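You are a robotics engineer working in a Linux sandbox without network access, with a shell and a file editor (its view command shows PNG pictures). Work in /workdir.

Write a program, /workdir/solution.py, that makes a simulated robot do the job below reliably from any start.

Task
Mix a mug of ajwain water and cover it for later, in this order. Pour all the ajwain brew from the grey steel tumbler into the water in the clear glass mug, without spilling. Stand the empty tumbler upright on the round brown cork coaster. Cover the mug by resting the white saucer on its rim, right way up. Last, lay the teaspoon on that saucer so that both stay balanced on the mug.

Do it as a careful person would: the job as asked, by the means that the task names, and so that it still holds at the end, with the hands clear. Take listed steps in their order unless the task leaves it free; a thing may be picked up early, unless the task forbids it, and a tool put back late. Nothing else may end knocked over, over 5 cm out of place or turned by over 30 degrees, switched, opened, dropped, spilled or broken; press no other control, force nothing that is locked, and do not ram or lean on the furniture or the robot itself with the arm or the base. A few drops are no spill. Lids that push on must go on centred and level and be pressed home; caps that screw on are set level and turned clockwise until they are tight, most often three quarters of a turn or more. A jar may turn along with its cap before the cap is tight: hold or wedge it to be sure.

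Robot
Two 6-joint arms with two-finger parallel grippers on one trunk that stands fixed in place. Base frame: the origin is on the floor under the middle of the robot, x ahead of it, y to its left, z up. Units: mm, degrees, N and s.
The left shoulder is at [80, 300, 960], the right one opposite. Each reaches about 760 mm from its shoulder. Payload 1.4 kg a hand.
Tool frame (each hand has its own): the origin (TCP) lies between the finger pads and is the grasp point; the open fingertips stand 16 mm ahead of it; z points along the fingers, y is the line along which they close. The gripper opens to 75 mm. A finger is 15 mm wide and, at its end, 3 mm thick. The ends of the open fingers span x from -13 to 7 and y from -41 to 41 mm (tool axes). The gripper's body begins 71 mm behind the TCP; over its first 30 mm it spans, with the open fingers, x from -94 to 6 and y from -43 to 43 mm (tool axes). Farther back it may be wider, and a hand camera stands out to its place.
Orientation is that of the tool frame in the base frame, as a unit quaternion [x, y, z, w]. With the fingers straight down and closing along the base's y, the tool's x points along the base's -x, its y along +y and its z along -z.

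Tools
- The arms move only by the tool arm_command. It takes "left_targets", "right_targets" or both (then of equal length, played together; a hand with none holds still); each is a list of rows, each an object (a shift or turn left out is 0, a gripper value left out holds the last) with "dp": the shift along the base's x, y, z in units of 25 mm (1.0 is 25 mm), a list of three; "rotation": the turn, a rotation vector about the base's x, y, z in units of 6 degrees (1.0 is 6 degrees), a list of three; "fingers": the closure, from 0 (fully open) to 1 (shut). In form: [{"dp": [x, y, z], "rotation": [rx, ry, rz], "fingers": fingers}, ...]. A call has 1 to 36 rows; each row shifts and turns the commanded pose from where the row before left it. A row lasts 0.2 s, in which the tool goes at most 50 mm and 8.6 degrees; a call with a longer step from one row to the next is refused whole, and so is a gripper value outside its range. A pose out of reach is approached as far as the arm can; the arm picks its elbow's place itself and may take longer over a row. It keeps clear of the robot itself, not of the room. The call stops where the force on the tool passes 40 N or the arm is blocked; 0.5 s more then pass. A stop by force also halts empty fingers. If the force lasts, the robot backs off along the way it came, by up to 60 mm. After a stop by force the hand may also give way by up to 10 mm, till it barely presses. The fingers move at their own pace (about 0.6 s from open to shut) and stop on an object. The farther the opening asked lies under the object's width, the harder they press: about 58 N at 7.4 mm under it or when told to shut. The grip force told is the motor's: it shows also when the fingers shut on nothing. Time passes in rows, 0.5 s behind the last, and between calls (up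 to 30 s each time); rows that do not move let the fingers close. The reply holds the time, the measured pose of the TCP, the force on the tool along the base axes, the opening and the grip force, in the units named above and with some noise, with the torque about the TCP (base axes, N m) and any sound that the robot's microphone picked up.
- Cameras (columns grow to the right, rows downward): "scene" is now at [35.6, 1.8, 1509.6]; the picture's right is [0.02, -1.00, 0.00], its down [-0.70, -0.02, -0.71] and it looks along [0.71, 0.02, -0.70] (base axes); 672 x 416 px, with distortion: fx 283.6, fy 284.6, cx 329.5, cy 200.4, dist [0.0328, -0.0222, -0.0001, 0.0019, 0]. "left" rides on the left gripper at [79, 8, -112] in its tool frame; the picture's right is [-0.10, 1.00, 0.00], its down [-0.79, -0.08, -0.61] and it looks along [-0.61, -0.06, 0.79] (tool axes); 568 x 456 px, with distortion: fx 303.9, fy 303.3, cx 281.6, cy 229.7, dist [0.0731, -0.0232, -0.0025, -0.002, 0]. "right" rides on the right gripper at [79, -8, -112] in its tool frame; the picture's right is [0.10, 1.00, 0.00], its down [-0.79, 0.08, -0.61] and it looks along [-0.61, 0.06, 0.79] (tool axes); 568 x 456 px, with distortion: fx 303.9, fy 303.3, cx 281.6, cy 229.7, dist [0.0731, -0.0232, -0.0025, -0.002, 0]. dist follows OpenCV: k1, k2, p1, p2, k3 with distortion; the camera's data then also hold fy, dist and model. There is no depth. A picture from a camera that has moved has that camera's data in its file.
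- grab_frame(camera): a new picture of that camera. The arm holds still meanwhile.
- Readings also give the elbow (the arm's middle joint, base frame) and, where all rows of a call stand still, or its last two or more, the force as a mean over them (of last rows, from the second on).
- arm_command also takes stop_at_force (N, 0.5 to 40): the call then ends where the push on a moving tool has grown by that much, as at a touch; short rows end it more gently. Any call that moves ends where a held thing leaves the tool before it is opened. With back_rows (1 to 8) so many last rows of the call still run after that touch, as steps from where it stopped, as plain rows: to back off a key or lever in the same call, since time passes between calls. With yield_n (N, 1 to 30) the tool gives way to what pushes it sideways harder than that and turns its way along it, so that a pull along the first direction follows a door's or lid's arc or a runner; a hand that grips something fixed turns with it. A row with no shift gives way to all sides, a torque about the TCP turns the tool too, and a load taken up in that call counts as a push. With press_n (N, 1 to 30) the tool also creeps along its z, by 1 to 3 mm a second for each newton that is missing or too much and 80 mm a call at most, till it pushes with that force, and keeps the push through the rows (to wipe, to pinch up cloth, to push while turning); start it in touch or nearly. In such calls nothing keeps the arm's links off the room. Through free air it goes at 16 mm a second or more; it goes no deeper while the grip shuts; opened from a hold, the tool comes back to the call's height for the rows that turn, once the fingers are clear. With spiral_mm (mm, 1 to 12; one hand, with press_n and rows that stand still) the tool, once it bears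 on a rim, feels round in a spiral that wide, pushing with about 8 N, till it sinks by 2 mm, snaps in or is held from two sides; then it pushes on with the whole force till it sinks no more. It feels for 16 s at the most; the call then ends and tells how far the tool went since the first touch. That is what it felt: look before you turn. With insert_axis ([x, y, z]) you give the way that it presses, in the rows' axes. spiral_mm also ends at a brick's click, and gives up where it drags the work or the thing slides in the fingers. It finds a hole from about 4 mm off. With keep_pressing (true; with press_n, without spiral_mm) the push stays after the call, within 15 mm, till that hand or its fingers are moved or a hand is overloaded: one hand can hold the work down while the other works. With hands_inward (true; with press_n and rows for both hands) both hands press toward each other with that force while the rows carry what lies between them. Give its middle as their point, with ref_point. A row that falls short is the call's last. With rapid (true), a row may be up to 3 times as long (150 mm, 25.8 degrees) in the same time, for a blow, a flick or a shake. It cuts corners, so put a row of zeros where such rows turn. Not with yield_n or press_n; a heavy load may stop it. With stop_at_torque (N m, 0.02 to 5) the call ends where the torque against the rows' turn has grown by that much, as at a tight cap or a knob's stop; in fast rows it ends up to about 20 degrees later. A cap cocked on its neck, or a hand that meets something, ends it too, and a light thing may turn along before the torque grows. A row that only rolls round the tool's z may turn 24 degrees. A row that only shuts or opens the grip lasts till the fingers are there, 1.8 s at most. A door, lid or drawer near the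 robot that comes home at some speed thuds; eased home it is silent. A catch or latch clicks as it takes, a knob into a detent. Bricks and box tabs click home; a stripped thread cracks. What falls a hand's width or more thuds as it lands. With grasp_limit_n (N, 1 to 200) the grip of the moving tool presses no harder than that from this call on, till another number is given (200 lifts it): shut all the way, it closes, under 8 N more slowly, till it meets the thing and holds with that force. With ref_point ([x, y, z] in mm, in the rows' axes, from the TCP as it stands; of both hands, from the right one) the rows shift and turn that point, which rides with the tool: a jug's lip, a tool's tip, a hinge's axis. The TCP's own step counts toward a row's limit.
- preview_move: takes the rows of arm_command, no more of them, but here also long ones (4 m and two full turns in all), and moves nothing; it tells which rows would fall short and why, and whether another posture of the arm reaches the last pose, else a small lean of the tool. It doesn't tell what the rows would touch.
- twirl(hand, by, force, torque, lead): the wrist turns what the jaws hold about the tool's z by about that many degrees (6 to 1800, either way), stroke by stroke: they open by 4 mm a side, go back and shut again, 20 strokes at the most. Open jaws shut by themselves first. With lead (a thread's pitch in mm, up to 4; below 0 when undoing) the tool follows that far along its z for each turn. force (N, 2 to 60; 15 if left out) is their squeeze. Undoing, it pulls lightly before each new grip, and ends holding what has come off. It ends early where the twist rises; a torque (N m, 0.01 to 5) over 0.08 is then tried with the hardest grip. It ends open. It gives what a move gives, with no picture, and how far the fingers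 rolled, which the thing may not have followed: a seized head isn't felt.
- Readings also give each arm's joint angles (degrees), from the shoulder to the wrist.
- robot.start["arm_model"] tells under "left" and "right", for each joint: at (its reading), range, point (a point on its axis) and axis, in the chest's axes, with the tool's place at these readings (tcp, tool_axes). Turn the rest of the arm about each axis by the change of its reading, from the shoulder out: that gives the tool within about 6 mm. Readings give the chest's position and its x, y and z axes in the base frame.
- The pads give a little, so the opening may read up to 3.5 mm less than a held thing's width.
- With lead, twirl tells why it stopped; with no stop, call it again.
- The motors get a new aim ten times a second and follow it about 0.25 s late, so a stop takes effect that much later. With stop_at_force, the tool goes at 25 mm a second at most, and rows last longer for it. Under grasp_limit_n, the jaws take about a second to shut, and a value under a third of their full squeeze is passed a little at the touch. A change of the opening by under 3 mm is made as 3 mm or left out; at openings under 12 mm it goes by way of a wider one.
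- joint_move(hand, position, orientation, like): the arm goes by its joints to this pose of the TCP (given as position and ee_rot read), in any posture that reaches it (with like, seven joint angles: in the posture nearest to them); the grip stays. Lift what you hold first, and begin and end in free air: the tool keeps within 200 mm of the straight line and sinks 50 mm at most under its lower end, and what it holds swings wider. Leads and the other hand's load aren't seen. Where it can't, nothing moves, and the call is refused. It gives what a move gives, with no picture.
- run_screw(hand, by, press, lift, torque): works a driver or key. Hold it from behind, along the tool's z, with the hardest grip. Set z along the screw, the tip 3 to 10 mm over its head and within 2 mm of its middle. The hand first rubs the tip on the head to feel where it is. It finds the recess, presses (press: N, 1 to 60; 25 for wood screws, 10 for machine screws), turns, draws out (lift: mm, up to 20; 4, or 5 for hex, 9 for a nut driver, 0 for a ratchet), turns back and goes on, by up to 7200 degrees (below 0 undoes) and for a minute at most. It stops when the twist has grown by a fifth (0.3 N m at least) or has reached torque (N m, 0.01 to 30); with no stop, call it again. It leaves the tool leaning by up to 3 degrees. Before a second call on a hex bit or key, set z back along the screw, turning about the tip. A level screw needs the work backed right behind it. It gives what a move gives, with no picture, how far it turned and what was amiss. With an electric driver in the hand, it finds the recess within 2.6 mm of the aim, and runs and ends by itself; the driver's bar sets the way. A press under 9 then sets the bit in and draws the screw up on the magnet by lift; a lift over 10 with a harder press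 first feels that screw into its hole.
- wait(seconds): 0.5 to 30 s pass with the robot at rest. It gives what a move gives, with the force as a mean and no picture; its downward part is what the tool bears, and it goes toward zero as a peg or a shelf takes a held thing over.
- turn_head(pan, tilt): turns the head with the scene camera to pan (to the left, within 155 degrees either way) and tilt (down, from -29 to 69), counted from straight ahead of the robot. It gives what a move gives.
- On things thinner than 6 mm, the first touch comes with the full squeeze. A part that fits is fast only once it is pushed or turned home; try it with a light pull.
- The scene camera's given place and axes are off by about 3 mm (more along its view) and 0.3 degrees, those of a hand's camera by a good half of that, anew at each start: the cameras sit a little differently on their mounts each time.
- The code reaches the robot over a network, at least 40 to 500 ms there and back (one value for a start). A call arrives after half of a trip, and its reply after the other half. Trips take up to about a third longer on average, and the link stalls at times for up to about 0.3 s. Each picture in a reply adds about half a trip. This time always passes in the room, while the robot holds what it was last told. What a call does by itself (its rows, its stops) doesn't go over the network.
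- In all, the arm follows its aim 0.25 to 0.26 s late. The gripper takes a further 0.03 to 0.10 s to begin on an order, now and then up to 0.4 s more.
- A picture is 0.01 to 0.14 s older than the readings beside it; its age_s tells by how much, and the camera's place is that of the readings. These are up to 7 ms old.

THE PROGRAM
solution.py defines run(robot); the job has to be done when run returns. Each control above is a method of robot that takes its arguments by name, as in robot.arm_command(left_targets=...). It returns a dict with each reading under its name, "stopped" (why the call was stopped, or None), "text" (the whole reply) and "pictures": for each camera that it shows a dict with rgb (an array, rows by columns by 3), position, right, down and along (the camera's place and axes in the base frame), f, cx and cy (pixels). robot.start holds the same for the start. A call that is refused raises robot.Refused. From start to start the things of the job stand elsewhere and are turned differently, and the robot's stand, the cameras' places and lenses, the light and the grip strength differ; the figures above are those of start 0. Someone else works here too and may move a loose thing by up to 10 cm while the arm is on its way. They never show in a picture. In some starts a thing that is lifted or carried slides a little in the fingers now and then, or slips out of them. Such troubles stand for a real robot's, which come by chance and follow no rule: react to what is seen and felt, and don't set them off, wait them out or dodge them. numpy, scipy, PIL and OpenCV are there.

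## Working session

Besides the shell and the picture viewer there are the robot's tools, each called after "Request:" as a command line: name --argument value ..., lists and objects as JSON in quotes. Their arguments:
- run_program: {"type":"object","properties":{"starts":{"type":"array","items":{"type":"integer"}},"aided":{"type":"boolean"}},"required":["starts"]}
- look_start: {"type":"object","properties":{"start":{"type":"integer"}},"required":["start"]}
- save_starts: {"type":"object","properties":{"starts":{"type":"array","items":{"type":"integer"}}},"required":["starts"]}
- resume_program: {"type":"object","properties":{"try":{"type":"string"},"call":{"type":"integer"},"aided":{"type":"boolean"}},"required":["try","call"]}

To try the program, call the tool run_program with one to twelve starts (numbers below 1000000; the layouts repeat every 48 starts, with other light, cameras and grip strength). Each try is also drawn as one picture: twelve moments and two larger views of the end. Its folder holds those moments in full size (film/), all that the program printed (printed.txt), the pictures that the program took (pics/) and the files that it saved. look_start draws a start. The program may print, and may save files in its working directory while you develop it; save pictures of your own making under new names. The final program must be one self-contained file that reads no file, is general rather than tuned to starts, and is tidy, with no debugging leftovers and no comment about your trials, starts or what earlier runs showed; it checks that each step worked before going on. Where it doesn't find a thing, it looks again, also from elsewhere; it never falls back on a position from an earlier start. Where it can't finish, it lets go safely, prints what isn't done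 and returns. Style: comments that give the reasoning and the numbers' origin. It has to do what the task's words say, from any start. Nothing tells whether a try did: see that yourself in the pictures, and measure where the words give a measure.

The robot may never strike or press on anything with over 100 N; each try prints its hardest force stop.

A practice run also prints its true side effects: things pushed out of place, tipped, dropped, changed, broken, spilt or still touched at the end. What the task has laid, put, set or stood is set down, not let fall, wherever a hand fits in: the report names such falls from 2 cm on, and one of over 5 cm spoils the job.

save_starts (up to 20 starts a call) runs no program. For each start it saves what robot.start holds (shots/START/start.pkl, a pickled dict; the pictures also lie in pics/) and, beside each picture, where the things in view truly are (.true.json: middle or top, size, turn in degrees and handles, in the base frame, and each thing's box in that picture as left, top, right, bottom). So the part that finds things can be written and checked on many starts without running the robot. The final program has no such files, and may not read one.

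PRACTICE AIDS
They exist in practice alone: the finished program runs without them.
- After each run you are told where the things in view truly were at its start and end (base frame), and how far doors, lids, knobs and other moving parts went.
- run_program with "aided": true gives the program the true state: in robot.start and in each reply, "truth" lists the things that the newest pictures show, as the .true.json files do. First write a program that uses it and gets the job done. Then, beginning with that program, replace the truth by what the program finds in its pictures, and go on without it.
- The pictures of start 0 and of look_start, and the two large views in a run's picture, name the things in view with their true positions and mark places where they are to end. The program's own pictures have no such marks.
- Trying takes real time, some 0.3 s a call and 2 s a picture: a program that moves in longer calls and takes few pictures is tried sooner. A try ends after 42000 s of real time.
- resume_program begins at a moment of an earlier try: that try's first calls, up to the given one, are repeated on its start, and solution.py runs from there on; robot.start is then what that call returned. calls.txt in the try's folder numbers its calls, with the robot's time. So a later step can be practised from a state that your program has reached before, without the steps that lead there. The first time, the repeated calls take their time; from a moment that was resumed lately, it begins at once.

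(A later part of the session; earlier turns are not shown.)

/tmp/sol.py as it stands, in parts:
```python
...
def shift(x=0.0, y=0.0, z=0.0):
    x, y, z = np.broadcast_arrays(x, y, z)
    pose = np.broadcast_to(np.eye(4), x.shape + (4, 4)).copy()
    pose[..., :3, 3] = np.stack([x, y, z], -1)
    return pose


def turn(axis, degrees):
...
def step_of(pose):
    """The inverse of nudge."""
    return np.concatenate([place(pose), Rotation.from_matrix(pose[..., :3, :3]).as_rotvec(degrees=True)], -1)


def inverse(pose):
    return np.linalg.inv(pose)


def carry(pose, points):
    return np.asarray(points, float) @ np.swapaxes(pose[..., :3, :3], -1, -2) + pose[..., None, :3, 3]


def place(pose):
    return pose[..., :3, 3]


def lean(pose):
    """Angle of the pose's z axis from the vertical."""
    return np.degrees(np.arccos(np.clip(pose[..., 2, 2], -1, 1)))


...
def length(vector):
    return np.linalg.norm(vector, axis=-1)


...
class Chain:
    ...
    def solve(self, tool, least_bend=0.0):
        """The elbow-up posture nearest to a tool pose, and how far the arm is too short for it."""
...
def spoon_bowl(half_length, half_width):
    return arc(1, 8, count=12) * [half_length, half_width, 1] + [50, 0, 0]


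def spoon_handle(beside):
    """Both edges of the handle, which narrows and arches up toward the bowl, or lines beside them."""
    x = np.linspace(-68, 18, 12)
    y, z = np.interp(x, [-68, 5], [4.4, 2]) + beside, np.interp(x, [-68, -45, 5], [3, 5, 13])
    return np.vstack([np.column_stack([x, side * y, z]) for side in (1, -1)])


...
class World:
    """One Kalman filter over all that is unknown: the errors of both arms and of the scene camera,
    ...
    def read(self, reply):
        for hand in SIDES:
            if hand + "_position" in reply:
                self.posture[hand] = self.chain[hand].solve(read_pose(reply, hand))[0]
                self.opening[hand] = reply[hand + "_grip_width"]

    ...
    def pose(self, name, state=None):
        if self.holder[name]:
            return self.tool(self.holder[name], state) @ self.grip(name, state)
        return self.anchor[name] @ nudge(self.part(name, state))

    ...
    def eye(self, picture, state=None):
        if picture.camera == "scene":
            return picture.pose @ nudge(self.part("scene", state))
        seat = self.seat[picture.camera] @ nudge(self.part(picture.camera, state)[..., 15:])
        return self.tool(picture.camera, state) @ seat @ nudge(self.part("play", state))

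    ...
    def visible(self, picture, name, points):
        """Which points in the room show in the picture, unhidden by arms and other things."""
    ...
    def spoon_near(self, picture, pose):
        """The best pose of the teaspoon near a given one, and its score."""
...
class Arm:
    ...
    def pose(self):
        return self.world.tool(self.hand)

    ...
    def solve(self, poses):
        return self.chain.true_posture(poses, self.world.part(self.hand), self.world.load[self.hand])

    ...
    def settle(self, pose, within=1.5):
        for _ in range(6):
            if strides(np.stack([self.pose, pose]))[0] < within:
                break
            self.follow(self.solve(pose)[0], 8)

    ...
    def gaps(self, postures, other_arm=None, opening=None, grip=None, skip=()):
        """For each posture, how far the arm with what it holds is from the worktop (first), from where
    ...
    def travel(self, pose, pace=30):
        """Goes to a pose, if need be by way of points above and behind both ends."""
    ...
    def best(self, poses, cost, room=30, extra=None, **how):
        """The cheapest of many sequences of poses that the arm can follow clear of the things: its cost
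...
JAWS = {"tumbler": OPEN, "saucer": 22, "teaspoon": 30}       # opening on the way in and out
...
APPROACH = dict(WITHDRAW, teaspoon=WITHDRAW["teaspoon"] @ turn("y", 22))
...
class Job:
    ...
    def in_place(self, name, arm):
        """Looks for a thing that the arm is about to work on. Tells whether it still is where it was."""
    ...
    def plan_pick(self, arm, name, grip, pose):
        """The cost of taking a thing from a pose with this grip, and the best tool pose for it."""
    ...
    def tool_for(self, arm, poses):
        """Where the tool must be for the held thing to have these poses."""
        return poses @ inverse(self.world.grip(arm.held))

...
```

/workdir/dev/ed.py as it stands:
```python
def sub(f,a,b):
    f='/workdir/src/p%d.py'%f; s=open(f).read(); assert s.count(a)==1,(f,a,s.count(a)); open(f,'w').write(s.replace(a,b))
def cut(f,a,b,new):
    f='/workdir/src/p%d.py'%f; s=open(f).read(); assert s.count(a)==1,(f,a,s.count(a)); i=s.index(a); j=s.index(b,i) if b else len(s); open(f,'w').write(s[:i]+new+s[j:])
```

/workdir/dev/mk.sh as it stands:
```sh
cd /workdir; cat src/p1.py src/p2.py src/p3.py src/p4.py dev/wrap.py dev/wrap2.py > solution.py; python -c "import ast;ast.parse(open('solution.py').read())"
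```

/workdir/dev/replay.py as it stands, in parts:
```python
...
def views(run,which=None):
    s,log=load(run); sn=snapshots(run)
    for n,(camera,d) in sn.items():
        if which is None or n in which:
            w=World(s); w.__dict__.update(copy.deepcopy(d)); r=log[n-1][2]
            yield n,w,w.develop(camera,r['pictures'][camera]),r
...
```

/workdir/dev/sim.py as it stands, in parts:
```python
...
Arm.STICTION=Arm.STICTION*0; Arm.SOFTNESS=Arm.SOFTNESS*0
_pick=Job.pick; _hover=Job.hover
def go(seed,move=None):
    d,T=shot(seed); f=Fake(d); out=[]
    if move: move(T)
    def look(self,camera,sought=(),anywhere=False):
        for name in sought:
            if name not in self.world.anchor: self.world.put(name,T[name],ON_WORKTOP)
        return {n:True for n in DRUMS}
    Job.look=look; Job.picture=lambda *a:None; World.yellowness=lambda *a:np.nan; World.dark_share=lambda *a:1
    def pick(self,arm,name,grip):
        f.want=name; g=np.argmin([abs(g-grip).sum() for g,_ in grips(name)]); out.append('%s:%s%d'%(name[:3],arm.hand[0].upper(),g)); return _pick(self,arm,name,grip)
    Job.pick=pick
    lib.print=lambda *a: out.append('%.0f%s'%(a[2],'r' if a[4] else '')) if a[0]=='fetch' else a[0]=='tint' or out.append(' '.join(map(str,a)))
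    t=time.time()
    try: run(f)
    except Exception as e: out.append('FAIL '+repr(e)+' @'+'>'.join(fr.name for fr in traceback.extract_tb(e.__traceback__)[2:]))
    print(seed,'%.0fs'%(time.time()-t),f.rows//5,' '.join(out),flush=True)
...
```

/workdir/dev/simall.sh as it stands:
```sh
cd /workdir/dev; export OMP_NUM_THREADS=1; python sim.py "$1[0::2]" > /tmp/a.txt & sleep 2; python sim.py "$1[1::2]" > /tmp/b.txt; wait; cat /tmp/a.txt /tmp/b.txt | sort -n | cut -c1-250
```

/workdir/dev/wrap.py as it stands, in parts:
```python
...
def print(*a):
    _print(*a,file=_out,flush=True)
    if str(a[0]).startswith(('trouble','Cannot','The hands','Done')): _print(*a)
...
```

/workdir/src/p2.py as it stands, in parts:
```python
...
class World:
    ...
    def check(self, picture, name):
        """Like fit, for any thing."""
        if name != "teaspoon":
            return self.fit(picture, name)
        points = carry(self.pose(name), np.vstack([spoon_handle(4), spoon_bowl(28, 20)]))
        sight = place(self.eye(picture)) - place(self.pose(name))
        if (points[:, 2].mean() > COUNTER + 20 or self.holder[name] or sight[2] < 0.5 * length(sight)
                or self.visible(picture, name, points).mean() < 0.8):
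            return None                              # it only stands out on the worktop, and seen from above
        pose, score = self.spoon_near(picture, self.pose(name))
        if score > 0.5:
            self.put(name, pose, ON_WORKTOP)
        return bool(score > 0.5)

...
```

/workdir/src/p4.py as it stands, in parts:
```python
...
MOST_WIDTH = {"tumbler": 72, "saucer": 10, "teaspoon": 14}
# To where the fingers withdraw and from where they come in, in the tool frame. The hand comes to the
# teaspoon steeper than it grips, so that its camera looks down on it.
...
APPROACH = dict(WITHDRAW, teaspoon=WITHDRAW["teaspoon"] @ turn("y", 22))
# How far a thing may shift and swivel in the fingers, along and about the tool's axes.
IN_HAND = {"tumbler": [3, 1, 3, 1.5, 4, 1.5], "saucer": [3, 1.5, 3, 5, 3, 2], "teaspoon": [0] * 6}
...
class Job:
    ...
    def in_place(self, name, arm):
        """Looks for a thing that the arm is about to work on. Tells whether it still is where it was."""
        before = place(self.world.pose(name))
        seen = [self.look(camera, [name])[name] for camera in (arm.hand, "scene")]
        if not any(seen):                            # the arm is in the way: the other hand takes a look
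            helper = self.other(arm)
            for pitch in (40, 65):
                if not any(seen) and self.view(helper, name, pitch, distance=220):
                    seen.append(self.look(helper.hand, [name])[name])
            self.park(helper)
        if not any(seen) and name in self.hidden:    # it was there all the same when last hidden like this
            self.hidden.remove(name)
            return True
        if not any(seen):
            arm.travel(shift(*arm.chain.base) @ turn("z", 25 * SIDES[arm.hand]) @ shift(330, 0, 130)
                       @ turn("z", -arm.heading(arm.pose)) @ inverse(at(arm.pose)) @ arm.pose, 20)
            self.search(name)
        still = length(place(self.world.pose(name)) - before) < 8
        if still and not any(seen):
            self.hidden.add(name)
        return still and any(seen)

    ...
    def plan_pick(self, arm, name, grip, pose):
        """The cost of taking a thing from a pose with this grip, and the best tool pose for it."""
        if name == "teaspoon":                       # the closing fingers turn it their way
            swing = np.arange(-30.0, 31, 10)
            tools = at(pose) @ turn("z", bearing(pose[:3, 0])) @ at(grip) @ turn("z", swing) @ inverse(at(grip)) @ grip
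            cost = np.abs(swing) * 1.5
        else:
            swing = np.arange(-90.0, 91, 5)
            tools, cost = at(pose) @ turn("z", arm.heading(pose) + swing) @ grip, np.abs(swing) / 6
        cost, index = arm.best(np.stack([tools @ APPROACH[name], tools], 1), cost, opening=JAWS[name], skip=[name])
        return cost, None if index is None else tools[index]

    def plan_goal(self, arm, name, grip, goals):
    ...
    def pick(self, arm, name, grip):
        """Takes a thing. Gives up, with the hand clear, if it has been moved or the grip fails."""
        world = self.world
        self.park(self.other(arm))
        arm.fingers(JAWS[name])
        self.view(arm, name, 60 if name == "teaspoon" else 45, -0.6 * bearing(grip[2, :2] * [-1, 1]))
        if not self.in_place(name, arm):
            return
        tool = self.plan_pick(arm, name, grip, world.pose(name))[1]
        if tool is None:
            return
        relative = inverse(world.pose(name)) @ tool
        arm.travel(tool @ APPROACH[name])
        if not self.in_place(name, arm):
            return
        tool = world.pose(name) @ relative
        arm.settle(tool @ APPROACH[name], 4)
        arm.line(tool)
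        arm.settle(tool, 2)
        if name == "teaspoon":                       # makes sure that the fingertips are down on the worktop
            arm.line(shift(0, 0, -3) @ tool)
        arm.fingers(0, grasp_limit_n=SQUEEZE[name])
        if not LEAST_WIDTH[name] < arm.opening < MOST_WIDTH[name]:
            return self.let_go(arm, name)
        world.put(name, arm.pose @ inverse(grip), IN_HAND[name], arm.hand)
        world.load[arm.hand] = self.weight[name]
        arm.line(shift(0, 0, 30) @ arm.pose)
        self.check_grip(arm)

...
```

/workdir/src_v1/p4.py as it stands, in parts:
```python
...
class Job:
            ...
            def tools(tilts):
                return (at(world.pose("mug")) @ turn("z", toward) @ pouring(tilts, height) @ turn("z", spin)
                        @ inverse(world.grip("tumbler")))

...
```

```bash
cd /workdir/dev; cat > d7.py <<'E'
from replay import *
o=[]
for run in ('013_start0','013_start2','013_start3','012_start0','012_start2','012_start3'):
    for n,w,pic,r in views(run):
        if pic.camera=='scene' or 'teaspoon' not in w.anchor or w.holder['teaspoon']: continue
        name='teaspoon'; points = carry(w.pose(name), np.vstack([spoon_handle(4), spoon_bowl(28, 20)])); sight = place(w.eye(pic)) - place(w.pose(name))
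        if w.visible(pic,name,points).mean()<.8: continue
        p,sc=w.spoon_near(pic,w.pose(name)); d=step_of(inverse(w.pose(name))@p)
        null=[w.spoon_near(pic,w.pose(name)@shift(0,y))[1] for y in (-45,45)]
        o.append((sight[2]/length(sight),'%s %d dist %.0f score %.2f d %s null %s'%(run,n,length(sight),sc,d[[0,1,5]].round(1),np.round(null,2))))
for e,t in sorted(o): print('%.2f'%e,t)
E
python d7.py
```

```text
0.23 013_start0 122 dist 345 score 0.13 d [-8.5  8.3 10.1] null [-0.1   0.26]
0.23 013_start0 141 dist 343 score 0.02 d [ 8.1 -3.1 11.8] null [-0.13  0.28]
0.49 013_start0 124 dist 383 score 0.55 d [ 7.5 -0.1  0. ] null [-0.02 -0.04]
0.49 013_start0 143 dist 384 score 0.55 d [ 8.1  0.4 -0.3] null [ 0.01 -0.03]
0.54 013_start3 122 dist 224 score 0.78 d [-4.4  2.4  2.4] null [0.22 0.13]
0.59 013_start0 81 dist 271 score 0.69 d [11.7  0.6  6.3] null [0.02 0.09]
0.60 013_start2 13 dist 448 score 0.60 d [ 4.6 -1.7 -1.9] null [0.   0.02]
0.60 012_start2 13 dist 448 score 0.65 d [ 8.5 -0.6 -3.4] null [0.   0.04]
0.65 013_start0 118 dist 185 score 0.76 d [ 8.  -0.4 -2.8] null [0.29 0.1 ]
0.65 013_start2 129 dist 186 score 0.93 d [-1.2  0.1  1.4] null [0.11 0.08]
0.66 013_start0 137 dist 185 score 0.75 d [-0.7  1.2 -4.6] null [0.29 0.14]
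0.69 013_start0 115 dist 266 score 0.92 d [ 9.1 -0.7 -3.5] null [-0.04  0.11]
0.69 013_start0 134 dist 264 score 0.93 d [ 5.2 -2.  -4.6] null [0.02 0.14]
0.69 013_start3 119 dist 266 score 0.93 d [-4.8  1.9  1.6] null [0.09 0.09]
0.70 013_start2 126 dist 262 score 0.87 d [-1.7 -2.6  0.2] null [0.05 0.04]
```

```bash
cd /workdir/dev; cat > /tmp/e.py <<'E'
from ed import *
cut(4,"# To where the fingers withdraw and from where","# How far a thing may shift",'''# To where the fingers withdraw, and from where they come in, in the tool frame. As far as the arm's reach
# allows, the hand comes to the teaspoon steeper than it grips, so that its camera looks down on it.
WITHDRAW = {"tumbler": shift(14, 0, -61), "saucer": shift(0, 0, -45), "teaspoon": shift(-25, 0, -40)}
APPROACHES = {name: pose[None] for name, pose in WITHDRAW.items()}
APPROACHES["teaspoon"] = shift([-30, -20, -5], 0, [-35, -55, -65]) @ turn("y", np.array([22.0, 12, 0]))
''')
sub(4,'''and the best tool pose for it."""''','''and the tool's best way in."""''')
sub(4,'''        cost, index = arm.best(np.stack([tools @ APPROACH[name], tools], 1), cost, opening=JAWS[name], skip=[name])
        return cost, None if index is None else tools[index]
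''','''        ways = np.vstack([np.stack([tools @ approach, tools], 1) for approach in APPROACHES[name]])
        cost = np.concatenate([cost + 12 * rank for rank in range(len(APPROACHES[name]))])
        cost, index = arm.best(ways, cost, opening=JAWS[name], skip=[name])
        return cost, None if index is None else ways[index]
''')
sub(4,'''        tool = self.plan_pick(arm, name, grip, world.pose(name))[1]
        if tool is None:
            return
        relative = inverse(world.pose(name)) @ tool
        arm.travel(tool @ APPROACH[name])
        if not self.in_place(name, arm):
            return
        tool = world.pose(name) @ relative
        arm.settle(tool @ APPROACH[name], 4)
''','''        way = self.plan_pick(arm, name, grip, world.pose(name))[1]
        if way is None:
            return
        relative = inverse(world.pose(name)) @ way
        arm.travel(way[0])
        if not self.in_place(name, arm):
            return
        approach, tool = world.pose(name) @ relative
        arm.settle(approach, 4)
''')
sub(4,'for camera in (arm.hand, "scene")]','for camera in ("scene", arm.hand)]')
sub(2,"sight[2] < 0.5 * length(sight)","sight[2] < 0.42 * length(sight)")
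E
PYTHONPATH=. python /tmp/e.py
python - <<'E'
s=open('sim.py').read()
s=s.replace("    t=time.time()\n","""    def sd(self,arm,pose):
        n=arm.held; b={'tumbler':'coaster','saucer':'mug','teaspoon':'saucer'}[n]; q,sl=arm.solve(self.tool_for(arm,pose)); off=length((place(pose)-place(self.world.pose(b)))[:2])
        if n!='saucer': out.append('[off %.0f lean %.0f sl %.0f gap %.0f]'%(off,lean(pose),sl,arm.gaps(q[None],opening=JAWS[n],skip=[b,'mug'][:1+(n=='teaspoon')])[0,2:].min()))
        return _sd(self,arm,pose)
    Job.set_down=sd; World.dark_share=lambda w,p:float(place(w.pose('teaspoon'))[2]>950)
    t=time.time()
""").replace("_pick=Job.pick;","_sd=Job.set_down; _pick=Job.pick;")
open('sim.py','w').write(s)
E
time sh simall.sh "[22,24,25,30,34,40,23,28,31,33,6,13,19,47]"
```

```text
6 10s 209 50 tum:R1 11 29 [off 0 lean 6 sl 9 gap 48] 2 sau:R1 1 16 tea:R21 7 [off 8 lean 4 sl 15 gap 86] Done.
13 7s 207 35 tum:R1 11 11 [off 0 lean 3 sl 15 gap 78] 2 sau:R0 1 46 tea:R21 24 [off 8 lean 14 sl 11 gap 100] Done.
19 9s 215 36 tum:L1 25 0 [off 0 lean 0 sl 57 gap 100] 2 sau:R1 1 49 tea:R12 45 [off 44 lean 8 sl 11 gap 100] Done.
22 17s 250 72 tum:R2 31 0 [off 0 lean 0 sl 36 gap 69] 2 sau:R1 1 54r tea:L6 1r [off 255 lean 0 sl 45 gap 62] 61 tea:R6 48 [off 44 lean 8 sl 9 gap 100] Done.
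23 15s 221 19 tum:L0 18 0 [off 0 lean 0 sl 59 gap 100] 2 sau:R0 1 83 tea:L21 24 [off 8 lean 14 sl 16 gap 100] Done.
24 13s 220 116 tum:L2 53 24 [off 0 lean 6 sl 13 gap 100] 2 sau:R1 1 84 tea:R6 47 [off 44 lean 8 sl 9 gap 100] Done.
25 12s 212 73 tum:R0 13 178 [off 24 lean 9 sl 4 gap 33] 2 sau:R0 1 23 tea:R6 4 [off 8 lean 4 sl 56 gap 100] Done.
28 17s 220 15 tum:L0 13 1 [off 0 lean 0 sl 29 gap 100] 2 sau:L0 1 91 tea:L0 6 [off 8 lean 4 sl 24 gap 100] Done.
30 37s 238 74 tum:L0 13 10r [off 277 lean 0 sl 45 gap 67] 279 tum:R3 239 [off 20 lean 12 sl 2 gap 9] 2 sau:R0 1 31 tea:R21 24 [off 8 lean 14 sl 14 gap 51] Done.
31 8s 204 71 tum:R1 11 46 [off 4 lean 6 sl 3 gap 100] 3 sau:R1 1 10 tea:R15 7 [off 8 lean 4 sl 13 gap 100] Done.
33 9s 205 22 tum:L1 11 0 [off 0 lean 0 sl 68 gap 100] 2 sau:R0 1 71 tea:R6 57 [off 52 lean 8 sl 9 gap 100] Done.
34 11s 213 73 tum:L0 13 143 [off 12 lean 9 sl 4 gap 31] 4 sau:R0 1 22 tea:L15 5 [off 8 lean 4 sl 35 gap 97] Done.
40 23s 248 73 tum:R0 13 11r [off 292 lean 0 sl 53 gap 78] 102 tum:L1 91 [off 0 lean 6 sl 2 gap 20] 2 sau:R0 1 57 tea:R21 6 [off 8 lean 4 sl 25 gap 64] Done.
47 8s 207 34 tum:L1 23 0 [off 0 lean 0 sl 63 gap 100] 2 sau:R1 1 48 tea:R12 44 [off 44 lean 8 sl 19 gap 100] Done.
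real	1m57.182s
user	3m14.851s
sys	0m2.558s
```

```bash
cd /workdir; sh dev/mk.sh
```

```text
(no output)
```

Request:
run_program --starts '[3,1,14,22,25,33]' --aided true

```text
start 3: the program ran to its end; ended at 453 s after 226 calls; force stops 0; side effects: none; picture: runs/014_start3/film.png
truly, at the start (base frame, mm): steel tumbler middle [408.0, 154.0, 957.0], turned -113.0 degrees; glass mug middle [680.0, 27.0, 955.0], turned 13.0 degrees; coaster middle [606.0, 144.0, 913.0], turned 85.0 degrees; saucer middle [595.0, -201.0, 920.0], turned -140.0 degrees; rim of the glass mug top [665.0, 24.0, 1000.0], turned -179.0 degrees; teaspoon middle [395.0, -204.0, 918.0], turned 5.0 degrees; kitchen scale tare button middle [628.0, 409.0, 929.0], slid to -0.0 (shut 0.0, open 2.0)
truly, at the end (base frame, mm): steel tumbler middle [603.0, 146.0, 963.0], turned -108.0 degrees; glass mug middle [680.0, 27.0, 955.0], turned 13.0 degrees; coaster middle [606.0, 144.0, 913.0], turned 85.0 degrees; saucer middle [667.0, 28.0, 1008.0], turned -85.0 degrees; rim of the glass mug top [665.0, 24.0, 1000.0], turned -179.0 degrees; teaspoon middle [626.0, 4.0, 1015.0], turned 29.0 degrees; kitchen scale tare button middle [628.0, 409.0, 929.0], slid to -0.0 (shut 0.0, open 2.0)
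truly, parts that move: kitchen scale tare button slides from 0 (shut) to 2 (open) mm: -0 at the start, -0 to -0 on the way, -0 at the end; grinder dial turns from 0 (shut) to 144 (open) degrees: 0 at the start, 0 to 0 on the way, 0 at the end; kettle switch turns from 0 (shut) to 14 (open) degrees: 0 at the start, 0 to 0 on the way, 0 at the end; kettle lid turns from 0 (shut) to 82 (open) degrees: -0 at the start, -0 to -0 on the way, -0 at the end; top drawer slides from 0 (shut) to 475 (open) mm: 0 at the start, 0 to 0 on the way, 0 at the end; right counter cupboard door turns from 0 (shut) to 108 (open) degrees: 0 at the start, 0 to 0 on the way, 0 at the end
trouble: the saucer slipped out of the fingers
trouble: the left arm does not reach that far
trouble: the left arm does not reach that far
trouble: the left arm does not reach that far
trouble: the left arm does not reach that far
Cannot go on: the left arm does not reach that far. Not done: lay the teaspoon on the saucer; stand the tumbler on the coaster; cover the mug with the saucer

start 1: the program ran to its end; ended at 361 s after 172 calls; force stops 0; side effects: none; picture: runs/014_start1/film.png
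truly, at the start (base frame, mm): steel tumbler middle [575.0, 161.0, 957.0], turned 64.0 degrees; glass mug middle [635.0, -100.0, 955.0], turned 0.0 degrees; coaster middle [614.0, 31.0, 913.0], turned 25.0 degrees; saucer middle [700.0, -259.0, 920.0], turned 120.0 degrees; rim of the glass mug top [620.0, -100.0, 1000.0], turned 168.0 degrees; teaspoon middle [470.0, -80.0, 918.0], turned 120.0 degrees; kitchen scale tare button middle [678.0, 359.0, 929.0], slid to -0.0 (shut 0.0, open 2.0); right counter cupboard door middle [424.0, -359.0, 511.0], turned to 0.0 degrees (shut 0.0, open 108.0); top drawer middle [622.0, 540.0, 779.0], slid to 0.0 (shut 0.0, open 475.0)
truly, at the end (base frame, mm): steel tumbler middle [611.0, 34.0, 963.0], turned 52.0 degrees; glass mug middle [635.0, -100.0, 955.0], turned 0.0 degrees; coaster middle [614.0, 31.0, 913.0], turned 25.0 degrees; saucer middle [620.0, -101.0, 1008.0], turned 134.0 degrees; rim of the glass mug top [620.0, -100.0, 1000.0], turned 168.0 degrees; teaspoon middle [615.0, -97.0, 1023.0], turned 145.0 degrees
truly, parts that move: kitchen scale tare button slides from 0 (shut) to 2 (open) mm: -0 at the start, -0 to -0 on the way, -0 at the end; right counter cupboard door turns from 0 (shut) to 108 (open) degrees: 0 at the start, 0 to 0 on the way, 0 at the end; top drawer slides from 0 (shut) to 475 (open) mm: 0 at the start, 0 to 0 on the way, 0 at the end; grinder dial turns from 0 (shut) to 144 (open) degrees: 0 at the start, 0 to 0 on the way, 0 at the end; kettle switch turns from 0 (shut) to 14 (open) degrees: 0 at the start, 0 to 0 on the way, 0 at the end; kettle lid turns from 0 (shut) to 82 (open) degrees: -0 at the start, -0 to -0 on the way, -0 at the end; left counter cupboard door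 turns from 0 (shut) to 108 (open) degrees: 0 at the start, 0 to 0 on the way, 0 at the end
Done.

start 14: the program ran to its end; ended at 386 s after 205 calls; force stops 0; side effects: none; picture: runs/014_start14/film.png
truly, at the start (base frame, mm): steel tumbler middle [495.0, 154.0, 957.0], turned 86.0 degrees; glass mug middle [686.0, -100.0, 955.0], turned 80.0 degrees; coaster middle [749.0, 44.0, 913.0], turned -95.0 degrees; saucer middle [633.0, -284.0, 920.0], turned -90.0 degrees; rim of the glass mug top [683.0, -115.0, 1000.0], turned -112.0 degrees; teaspoon middle [487.0, -316.0, 918.0], turned -128.0 degrees; right counter cupboard door middle [424.0, -359.0, 511.0], turned to 0.0 degrees (shut 0.0, open 108.0); top drawer middle [622.0, 540.0, 779.0], slid to 0.0 (shut 0.0, open 475.0)
truly, at the end (base frame, mm): steel tumbler middle [729.0, 33.0, 963.0], turned 52.0 degrees; glass mug middle [686.0, -100.0, 955.0], turned 80.0 degrees; coaster middle [749.0, 44.0, 913.0], turned -95.0 degrees; saucer middle [684.0, -114.0, 1008.0], turned -114.0 degrees; rim of the glass mug top [683.0, -115.0, 1000.0], turned -112.0 degrees; teaspoon middle [694.0, -112.0, 1022.0], turned -163.0 degrees
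truly, parts that move: right counter cupboard door turns from 0 (shut) to 108 (open) degrees: 0 at the start, 0 to 0 on the way, 0 at the end; top drawer slides from 0 (shut) to 475 (open) mm: 0 at the start, 0 to 0 on the way, 0 at the end; grinder dial turns from 0 (shut) to 144 (open) degrees: 0 at the start, 0 to 0 on the way, 0 at the end; kettle switch turns from 0 (shut) to 14 (open) degrees: 0 at the start, 0 to 0 on the way, 0 at the end; kettle lid turns from 0 (shut) to 82 (open) degrees: -0 at the start, -0 to -0 on the way, -0 at the end; kitchen scale tare button slides from 0 (shut) to 2 (open) mm: -0 at the start, -0 to -0 on the way, -0 at the end; narrow unit drawer slides from 0 (shut) to 475 (open) mm: 0 at the start, 0 to 0 on the way, 0 at the end
Done.

start 22: the program ran to its end; ended at 340 s after 172 calls; force stops 0; side effects: none; picture: runs/014_start22/film.png
truly, at the start (base frame, mm): steel tumbler middle [471.0, 80.0, 957.0], turned -144.0 degrees; glass mug middle [758.0, -50.0, 955.0], turned 50.0 degrees; coaster middle [609.0, 133.0, 913.0], turned -137.0 degrees; saucer middle [690.0, -306.0, 920.0], turned -82.0 degrees; rim of the glass mug top [748.0, -61.0, 1000.0], turned -142.0 degrees; teaspoon middle [555.0, -112.0, 918.0], turned -82.0 degrees; kitchen scale tare button middle [678.0, 409.0, 929.0], slid to -0.0 (shut 0.0, open 2.0); right counter cupboard door middle [424.0, -309.0, 511.0], turned to 0.0 degrees (shut 0.0, open 108.0); top drawer middle [622.0, 590.0, 779.0], slid to 0.0 (shut 0.0, open 475.0); left counter cupboard door middle [424.0, 89.0, 511.0], turned to 0.0 degrees (shut 0.0, open 108.0)
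truly, at the end (base frame, mm): steel tumbler middle [603.0, 136.0, 963.0], turned -146.0 degrees; glass mug middle [758.0, -50.0, 955.0], turned 49.0 degrees; coaster middle [609.0, 133.0, 913.0], turned -138.0 degrees; saucer middle [750.0, -61.0, 1008.0], turned -61.0 degrees; rim of the glass mug top [748.0, -61.0, 1000.0], turned -143.0 degrees; teaspoon middle [686.0, -29.0, 1014.0], turned -30.0 degrees
truly, parts that move: kitchen scale tare button slides from 0 (shut) to 2 (open) mm: -0 at the start, -0 to -0 on the way, -0 at the end; right counter cupboard door turns from 0 (shut) to 108 (open) degrees: 0 at the start, 0 to 0 on the way, 0 at the end; top drawer slides from 0 (shut) to 475 (open) mm: 0 at the start, 0 to 0 on the way, 0 at the end; left counter cupboard door turns from 0 (shut) to 108 (open) degrees: 0 at the start, 0 to 0 on the way, 0 at the end; grinder dial turns from 0 (shut) to 144 (open) degrees: 0 at the start, 0 to 0 on the way, 0 at the end; kettle switch turns from 0 (shut) to 14 (open) degrees: 0 at the start, 0 to 0 on the way, 0 at the end; kettle lid turns from 0 (shut) to 82 (open) degrees: -0 at the start, -0 to -0 on the way, -0 at the end; narrow unit drawer slides from 0 (shut) to 475 (open) mm: 0 at the start, 0 to 0 on the way, 0 at the end
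Done.

start 25: the program ran to its end; ended at 353 s after 142 calls; force stops 0; side effects: none; picture: runs/014_start25/film.png
truly, at the start (base frame, mm): steel tumbler middle [463.0, -36.0, 957.0], turned -70.0 degrees; glass mug middle [544.0, -175.0, 955.0], turned -77.0 degrees; coaster middle [812.0, -112.0, 913.0], turned 7.0 degrees; saucer middle [719.0, -361.0, 920.0], turned 50.0 degrees; rim of the glass mug top [541.0, -160.0, 1000.0], turned 91.0 degrees; teaspoon middle [419.0, -203.0, 918.0], turned 92.0 degrees; top drawer middle [622.0, 440.0, 779.0], slid to 0.0 (shut 0.0, open 475.0); right counter cupboard door middle [424.0, -459.0, 511.0], turned to 0.0 degrees (shut 0.0, open 108.0); second drawer middle [622.0, 440.0, 635.0], slid to 0.0 (shut 0.0, open 475.0)
truly, at the end (base frame, mm): steel tumbler middle [507.0, 0.0, 957.0], turned -89.0 degrees; glass mug middle [544.0, -175.0, 955.0], turned -77.0 degrees; coaster middle [812.0, -112.0, 913.0], turned 7.0 degrees; saucer middle [719.0, -361.0, 920.0], turned 50.0 degrees; rim of the glass mug top [541.0, -160.0, 1000.0], turned 91.0 degrees; teaspoon middle [419.0, -203.0, 918.0], turned 92.0 degrees
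truly, parts that move: top drawer slides from 0 (shut) to 475 (open) mm: 0 at the start, 0 to 0 on the way, 0 at the end; right counter cupboard door turns from 0 (shut) to 108 (open) degrees: 0 at the start, 0 to 0 on the way, 0 at the end; second drawer slides from 0 (shut) to 475 (open) mm: 0 at the start, 0 to 0 on the way, 0 at the end; grinder dial turns from 0 (shut) to 144 (open) degrees: 0 at the start, 0 to 0 on the way, 0 at the end; kettle switch turns from 0 (shut) to 14 (open) degrees: 0 at the start, 0 to 0 on the way, 0 at the end; kettle lid turns from 0 (shut) to 82 (open) degrees: -0 at the start, -0 to -0 on the way, -0 at the end; kitchen scale tare button slides from 0 (shut) to 2 (open) mm: -0 at the start, -0 to -0 on the way, -0 at the end
trouble: the brew has not gone into the mug
trouble: the brew has not gone into the mug
trouble: the brew has not gone into the mug
trouble: the brew has not gone into the mug
Cannot go on: the brew has not gone into the mug. Not done: pour the brew into the mug; stand the tumbler on the coaster; cover the mug with the saucer; lay the teaspoon on the saucer

start 33: the program ran to its end; ended at 356 s after 170 calls; force stops 0; side effects: none; picture: runs/014_start33/film.png
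truly, at the start (base frame, mm): steel tumbler middle [484.0, 166.0, 957.0], turned -107.0 degrees; glass mug middle [698.0, 40.0, 955.0], turned -153.0 degrees; coaster middle [651.0, 245.0, 913.0], turned -115.0 degrees; saucer middle [642.0, -231.0, 920.0], turned -161.0 degrees; rim of the glass mug top [711.0, 47.0, 1000.0], turned 15.0 degrees; teaspoon middle [447.0, -145.0, 918.0], turned 84.0 degrees; kitchen scale tare button middle [628.0, 509.0, 929.0], slid to -0.0 (shut 0.0, open 2.0); narrow unit drawer middle [574.0, -610.0, 781.0], slid to 0.0 (shut 0.0, open 475.0)
truly, at the end (base frame, mm): steel tumbler middle [650.0, 245.0, 963.0], turned -97.0 degrees; glass mug middle [698.0, 40.0, 955.0], turned -153.0 degrees; coaster middle [651.0, 245.0, 913.0], turned -115.0 degrees; saucer middle [714.0, 50.0, 1008.0], turned -142.0 degrees; rim of the glass mug top [711.0, 47.0, 1000.0], turned 15.0 degrees; teaspoon middle [658.0, 22.0, 1014.0], turned 28.0 degrees; kitchen scale tare button middle [628.0, 509.0, 929.0], slid to -0.0 (shut 0.0, open 2.0)
truly, parts that move: kitchen scale tare button slides from 0 (shut) to 2 (open) mm: -0 at the start, -0 to -0 on the way, -0 at the end; narrow unit drawer slides from 0 (shut) to 475 (open) mm: 0 at the start, 0 to 0 on the way, 0 at the end; grinder dial turns from 0 (shut) to 144 (open) degrees: 0 at the start, 0 to 0 on the way, 0 at the end; kettle switch turns from 0 (shut) to 14 (open) degrees: 0 at the start, 0 to 0 on the way, 0 at the end; kettle lid turns from 0 (shut) to 82 (open) degrees: -0 at the start, -0 to -0 on the way, -0 at the end; induction plate heat dial turns from 210 (shut) to 0 (open) degrees: 210 at the start, 210 to 210 on the way, 210 at the end; right counter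 cupboard door turns from 0 (shut) to 108 (open) degrees: 0 at the start, 0 to 0 on the way, 0 at the end
Done.
```

```bash
cd /workdir; sed -n '/PICK saucer/,$p' runs/014_start3/dev.txt | cut -c1-175; grep -n "tint" runs/014*/dev.txt; cd dev; python c9.py 014_start3 014_start1 014_start14 014_start22 014_start33
```

```text
PICK saucer left 1
     #86 scene tum+ tea+  find-sau?
     #87 left  sau+
     #90 scene sau+ tum+ mug+ tea+
     #91 left  sau+
 231 #93 line    l err [ 1.3  0.4  2.9 -0.1  0.1  0.1] w 21.6 | est [ 589.4 -202.6  920.1] 0 | true [ 595 -201  920] tilt 0 yaw -140.0
 233 #95 settle  l err [ 0.2  0.3  0.1 -0.2 -0.1  0.2] w 21.6 | est [ 589.4 -202.6  920.1] 0 | true [ 595 -201  920] tilt 0 yaw -140.0
 235 #97 jaws0   l  w 1.4 | est [ 589.4 -202.6  920.1] 0 | true [ 597 -202  922] tilt 3 yaw -139.0
 238 #99 line    l err [ 0.4  0.1 -7.9  0.9  0.9  0.2] w 1.1 | est [ 591.5 -203.1  945.7] 0 | true [ 595 -201  936] tilt 7 yaw -139.0
     #100 left  sau+ d[ 0.4 -0.5  0.8 -6.7  2.2 -1.5]
fetch saucer 0.6210766491776554 0.6950687503692805 False
   [101] arm_command stopped=stopped in row 16 (left hand): the held thing left the tool; the commanded pose is now the measured one 
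trouble: the saucer slipped out of the fingers
 249 #104 line    l err [ 0.8  1.2 -4.2  0.   0.4  0.1] w 30.0 | est [631.9 -64.6 920. ] 0 | true [590 -68 920] tilt 0 yaw -102.0
     #107 scene sau-0.07/1 find-sau=[-46.5  -4.3] coa+ tum+ mug+ tea+
fetch saucer 1.4021995964066036 0.6951559574005387 False
PICK saucer left 1
     #111 scene sau+ tea+
     #112 left  sau+ tea+
     #115 scene sau+ tum+ mug+ tea+
     #116 left  sau+ mug+
 288 #119 line    l err [ 1.7  0.   3.  -0.3 -0.5  0.3] w 21.9 | est [585.3 -68.7 920.3] 0 | true [590 -68 920] tilt 0 yaw -102.0
 289 #121 settle  l err [ 0.6 -0.   0.6  0.1 -0.2  0.1] w 21.9 | est [585.3 -68.7 920.3] 0 | true [590 -68 920] tilt 0 yaw -102.0
 291 #123 jaws0   l  w 1.6 | est [585.3 -68.7 920.3] 0 | true [592 -69 921] tilt 3 yaw -103.0
 294 #125 line    l err [-1.6  1.  -5.6  0.7  1.2 -0.2] w 1.6 | est [585.6 -69.2 948. ] 0 | true [589 -67 939] tilt 6 yaw -102.0
     #126 left  sau+ d[ 1.2 -0.3 -0.7 -6.   1.5  0.2]
fetch saucer 1.8989585812348544 0.6950419186957334 False
     #128 left  sau+ coa+ mug+ d[ 0.3 -0.1 -0.2 -0.3  0.5 -0.1]
     #129 scene sau+ tea+  find-mug?
     #130 left  sau+ coa+ mug+ d[ 0.3 -0.2 -0.  -0.3  0.4 -0.1]
SET saucer [661.1  22.8 998.4] lean 0 pitch 22
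 307 #132 line    l err [ 0.3  0.2 -0.8  0.1  0.   0.1] w 1.6 | est [ 661.4   23.1 1015.5] 0 | true [ 668   28 1015] tilt 0 yaw -85.0
 307 #133 settle  l err [ 0.3  0.2 -0.8  0.1  0.   0.1] w 1.6 | est [ 661.4   23.1 1015.5] 0 | true [ 668   28 1015] tilt 0 yaw -85.0
 310 #135 line    l err [-0.5  1.2  3.2 -0.2 -0.2  0.3] w 1.6 | est [ 660.7   24.3 1010. ] 0 | true [ 667   28 1010] tilt 1 yaw -85.0
 313 #138 jaws22  l  w 21.6 | est [ 661.1   22.8 1008.4] 0 | true [ 667   28 1008] tilt 3 yaw -85.0
 317 #140 line    l err [-1.5  1.5 -5.8  0.4  1.1  0.3] w 21.6 | est [ 661.1   22.8 1008.4] 0 | true [ 667   28 1008] tilt 3 yaw -85.0
     #143 scene sau+ coa+ tum+ mug+ tea+
     #144 scene sau+ coa+ tum+ mug+ tea+
fetch teaspoon 39.546486028819714 21.62493855044767 False
PICK teaspoon right 12
     #147 scene sau+ coa+ tum+ mug+ tea+
     #148 right coa+ tum+ tea+
     #150 scene sau+ coa+ tum+ mug+  find-tea?
     #151 right coa+ tum-0.49/1 mug+ tea+
 347 #154 line    r err [-0.8 -0.8  0.2 -0.1 -0.1  0.1] w 30.2 | est [ 389.6 -206.2  917. ] 0 yaw 4 | true [ 395 -204  918] tilt 0 yaw 5.0
 347 #155 settle  r err [-0.8 -0.8  0.2 -0.1 -0.1  0.1] w 30.2 | est [ 389.6 -206.2  917. ] 0 yaw 4 | true [ 395 -204  918] tilt 0 yaw 5.0
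 349 #157 line    r err [ 0.9  0.5  0.5 -0.  -0.7  0.3] w 30.2 | est [ 389.6 -206.2  917. ] 0 yaw 4 | true [ 395 -204  918] tilt 0 yaw 5.0
 352 #159 jaws0   r  w 5.1 | est [ 389.6 -206.2  917. ] 0 yaw 4 | true [ 396 -204  918] tilt 0 yaw 5.0
 355 #161 line    r err [-0.8 -0.6  1.2 -0.  -0.2  0. ] w 5.1 | est [ 390.5 -205.3  945.6] 1 yaw 4 | true [ 394 -204  949] tilt 0 yaw 5.0
     #162 right sau-0.60/16 coa+ tum+0.68/3 mug+
fetch teaspoon 36.879821307242615 21.552587383940732 False
     #164 right sau+ tum+0.74/2
     #165 scene sau+ coa+ tum+ mug+
     #166 right sau+ tum+0.74/1
SET teaspoon [ 623.3    5.1 1014.7] lean 4 pitch 35
 368 #168 line    r err [-0.9 -0.  -1.3 -0.   0.2  0.3] w 5.1 | est [ 621.9    4.9 1028.3] 4 yaw 29 | true [ 623    3 1029] tilt 3 yaw 29.0
 368 #169 settle  r err [-0.9 -0.  -1.3 -0.   0.2  0.3] w 5.1 | est [ 621.9    4.9 1028.3] 4 yaw 29 | true [ 623    3 1029] tilt 3 yaw 29.0
 371 #171 line    r err [ 1.2  0.3 -1.3 -0.2 -0.1 -0. ] w 5.1 | est [ 624.1    5.2 1018.4] 4 yaw 28 | true [ 625    4 1018] tilt 3 yaw 29.0
 374 #174 jaws30  r  w 30.0 | est [ 623.3    5.1 1021.7] 0 yaw 28 | true [ 626    4 1015] tilt 5 yaw 29.0
 378 #176 line    r err [-0.   0.3 -2.   0.1 -0.   0. ] w 30.0 | est [ 623.3    5.1 1021.7] 0 yaw 28 | true [ 626    4 1015] tilt 5 yaw 29.0
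     #179 scene sau+ coa+ tum+ mug+
dark 0.012
     #181 scene sau+ coa+ tum+ mug+  find-tea?
     #183 scene sau+ coa+ tum+ mug+  find-tea?
     #185 scene sau+ coa+ tum+ mug+  find-tea?
     #187 scene sau+ coa+ tum+ mug+  find-tea?
     #189 scene sau+ coa+ tum+ mug+  find-tea?
trouble: the left arm does not reach that far
     #191 scene sau+ coa+ tum+ mug+
dark 0.009
     #193 scene sau+ coa+ tum+ mug+  find-tea?
     #195 scene sau+ coa+ tum+ mug+  find-tea?
     #197 scene sau+ coa+ tum+ mug+  find-tea?
     #199 scene sau+ coa+ tum+ mug+  find-tea?
     #201 scene sau+ coa+ tum+ mug+  find-tea?
trouble: the left arm does not reach that far
     #203 scene sau+ coa+ tum+ mug+
dark 0.008
     #205 scene sau+ coa+ tum+ mug+  find-tea?
     #207 scene sau+ coa+ tum+ mug+  find-tea?
     #209 scene sau+ coa+ tum+ mug+  find-tea?
     #211 scene sau+ coa+ tum+ mug+  find-tea?
     #213 scene sau+ coa+ tum+ mug+  find-tea?
trouble: the left arm does not reach that far
     #215 scene sau+ coa+ tum+ mug+
dark 0.014
     #217 scene sau+ coa+ tum+ mug+  find-tea?
     #219 scene sau+ coa+ tum+ mug+  find-tea?
     #221 scene sau+ coa+ tum+ mug+  find-tea?
     #223 scene sau+ coa+ tum+ mug+  find-tea?
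     #225 scene sau+ coa+ tum+ mug+  find-tea?
trouble: the left arm does not reach that far
Cannot go on: the left arm does not reach that far. Not done: lay the teaspoon on the saucer; stand the tumbler on the coaster; cover the mug with the saucer
runs/014_start1/dev.txt:35:tint 106.01271097516667 0.31158543
runs/014_start14/dev.txt:33:tint 106.15209795539825 0.2800157
runs/014_start22/dev.txt:36:tint 106.50928910033207 0.06710744
runs/014_start25/dev.txt:33:tint 106.64026012607577 -0.059486866
runs/014_start25/dev.txt:45:tint 106.0928756763846 -0.06839061
runs/014_start25/dev.txt:57:tint 106.3639325962043 -0.06205201
runs/014_start25/dev.txt:69:tint 106.09777688308183 -0.06513381
runs/014_start3/dev.txt:33:tint 106.09175746389619 0.19328117
runs/014_start33/dev.txt:33:tint 105.8439829981833 0.18444467
014_start3 l 27 offset [ 0.1   0.25  0.11  0.03  0.   -0.02] stiction [0.27 0.65 0.48 0.4  0.28 0.24] rms [0.18 0.3  0.33 0.27 0.19 0.19]
014_start3 r 11 offset [ 0.44 -0.48  0.14 -0.09 -0.01  0.12] stiction [0.21 0.54 0.28 0.41 0.53 0.23] rms [0.18 0.2  0.26 0.25 0.19 0.17]
14_start14 l 7 offset [-1.29  0.34 -0.66  0.02  0.26  0.  ] stiction [0.22 0.54 0.41 0.29 0.44 0.26] rms [0.14 0.34 0.26 0.46 0.1  0.14]
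14_start14 r 29 offset [ 0.38  0.27 -0.42  0.08  0.06 -0.05] stiction [0.17 0.56 0.4  0.24 0.4  0.4 ] rms [0.12 0.33 0.35 0.3  0.2  0.19]
14_start14 l 7 offset [-1.29  0.34 -0.66  0.02  0.26  0.  ] stiction [0.22 0.54 0.41 0.29 0.44 0.26] rms [0.14 0.34 0.26 0.46 0.1  0.14]
14_start14 r 29 offset [ 0.38  0.27 -0.42  0.08  0.06 -0.05] stiction [0.17 0.56 0.4  0.24 0.4  0.4 ] rms [0.12 0.33 0.35 0.3  0.2  0.19]
14_start22 l 13 offset [-0.76  0.36 -0.39  0.    0.09  0.15] stiction [0.33 0.63 0.42 0.44 0.38 0.45] rms [0.15 0.27 0.23 0.22 0.19 0.17]
14_start22 r 22 offset [-0.4  -0.25 -0.02  0.04  0.11 -0.1 ] stiction [0.27 0.63 0.4  0.23 0.39 0.41] rms [0.13 0.23 0.36 0.32 0.15 0.15]
14_start33 l 12 offset [-0.01  0.43  0.06  0.01  0.13  0.02] stiction [0.26 0.53 0.41 0.47 0.39 0.41] rms [0.17 0.4  0.4  0.3  0.19 0.2 ]
14_start33 r 22 offset [-0.52  0.97 -0.75  0.03  0.03  0.06] stiction [0.18 0.57 0.33 0.28 0.51 0.3 ] rms [0.16 0.2  0.31 0.28 0.24 0.17]
```

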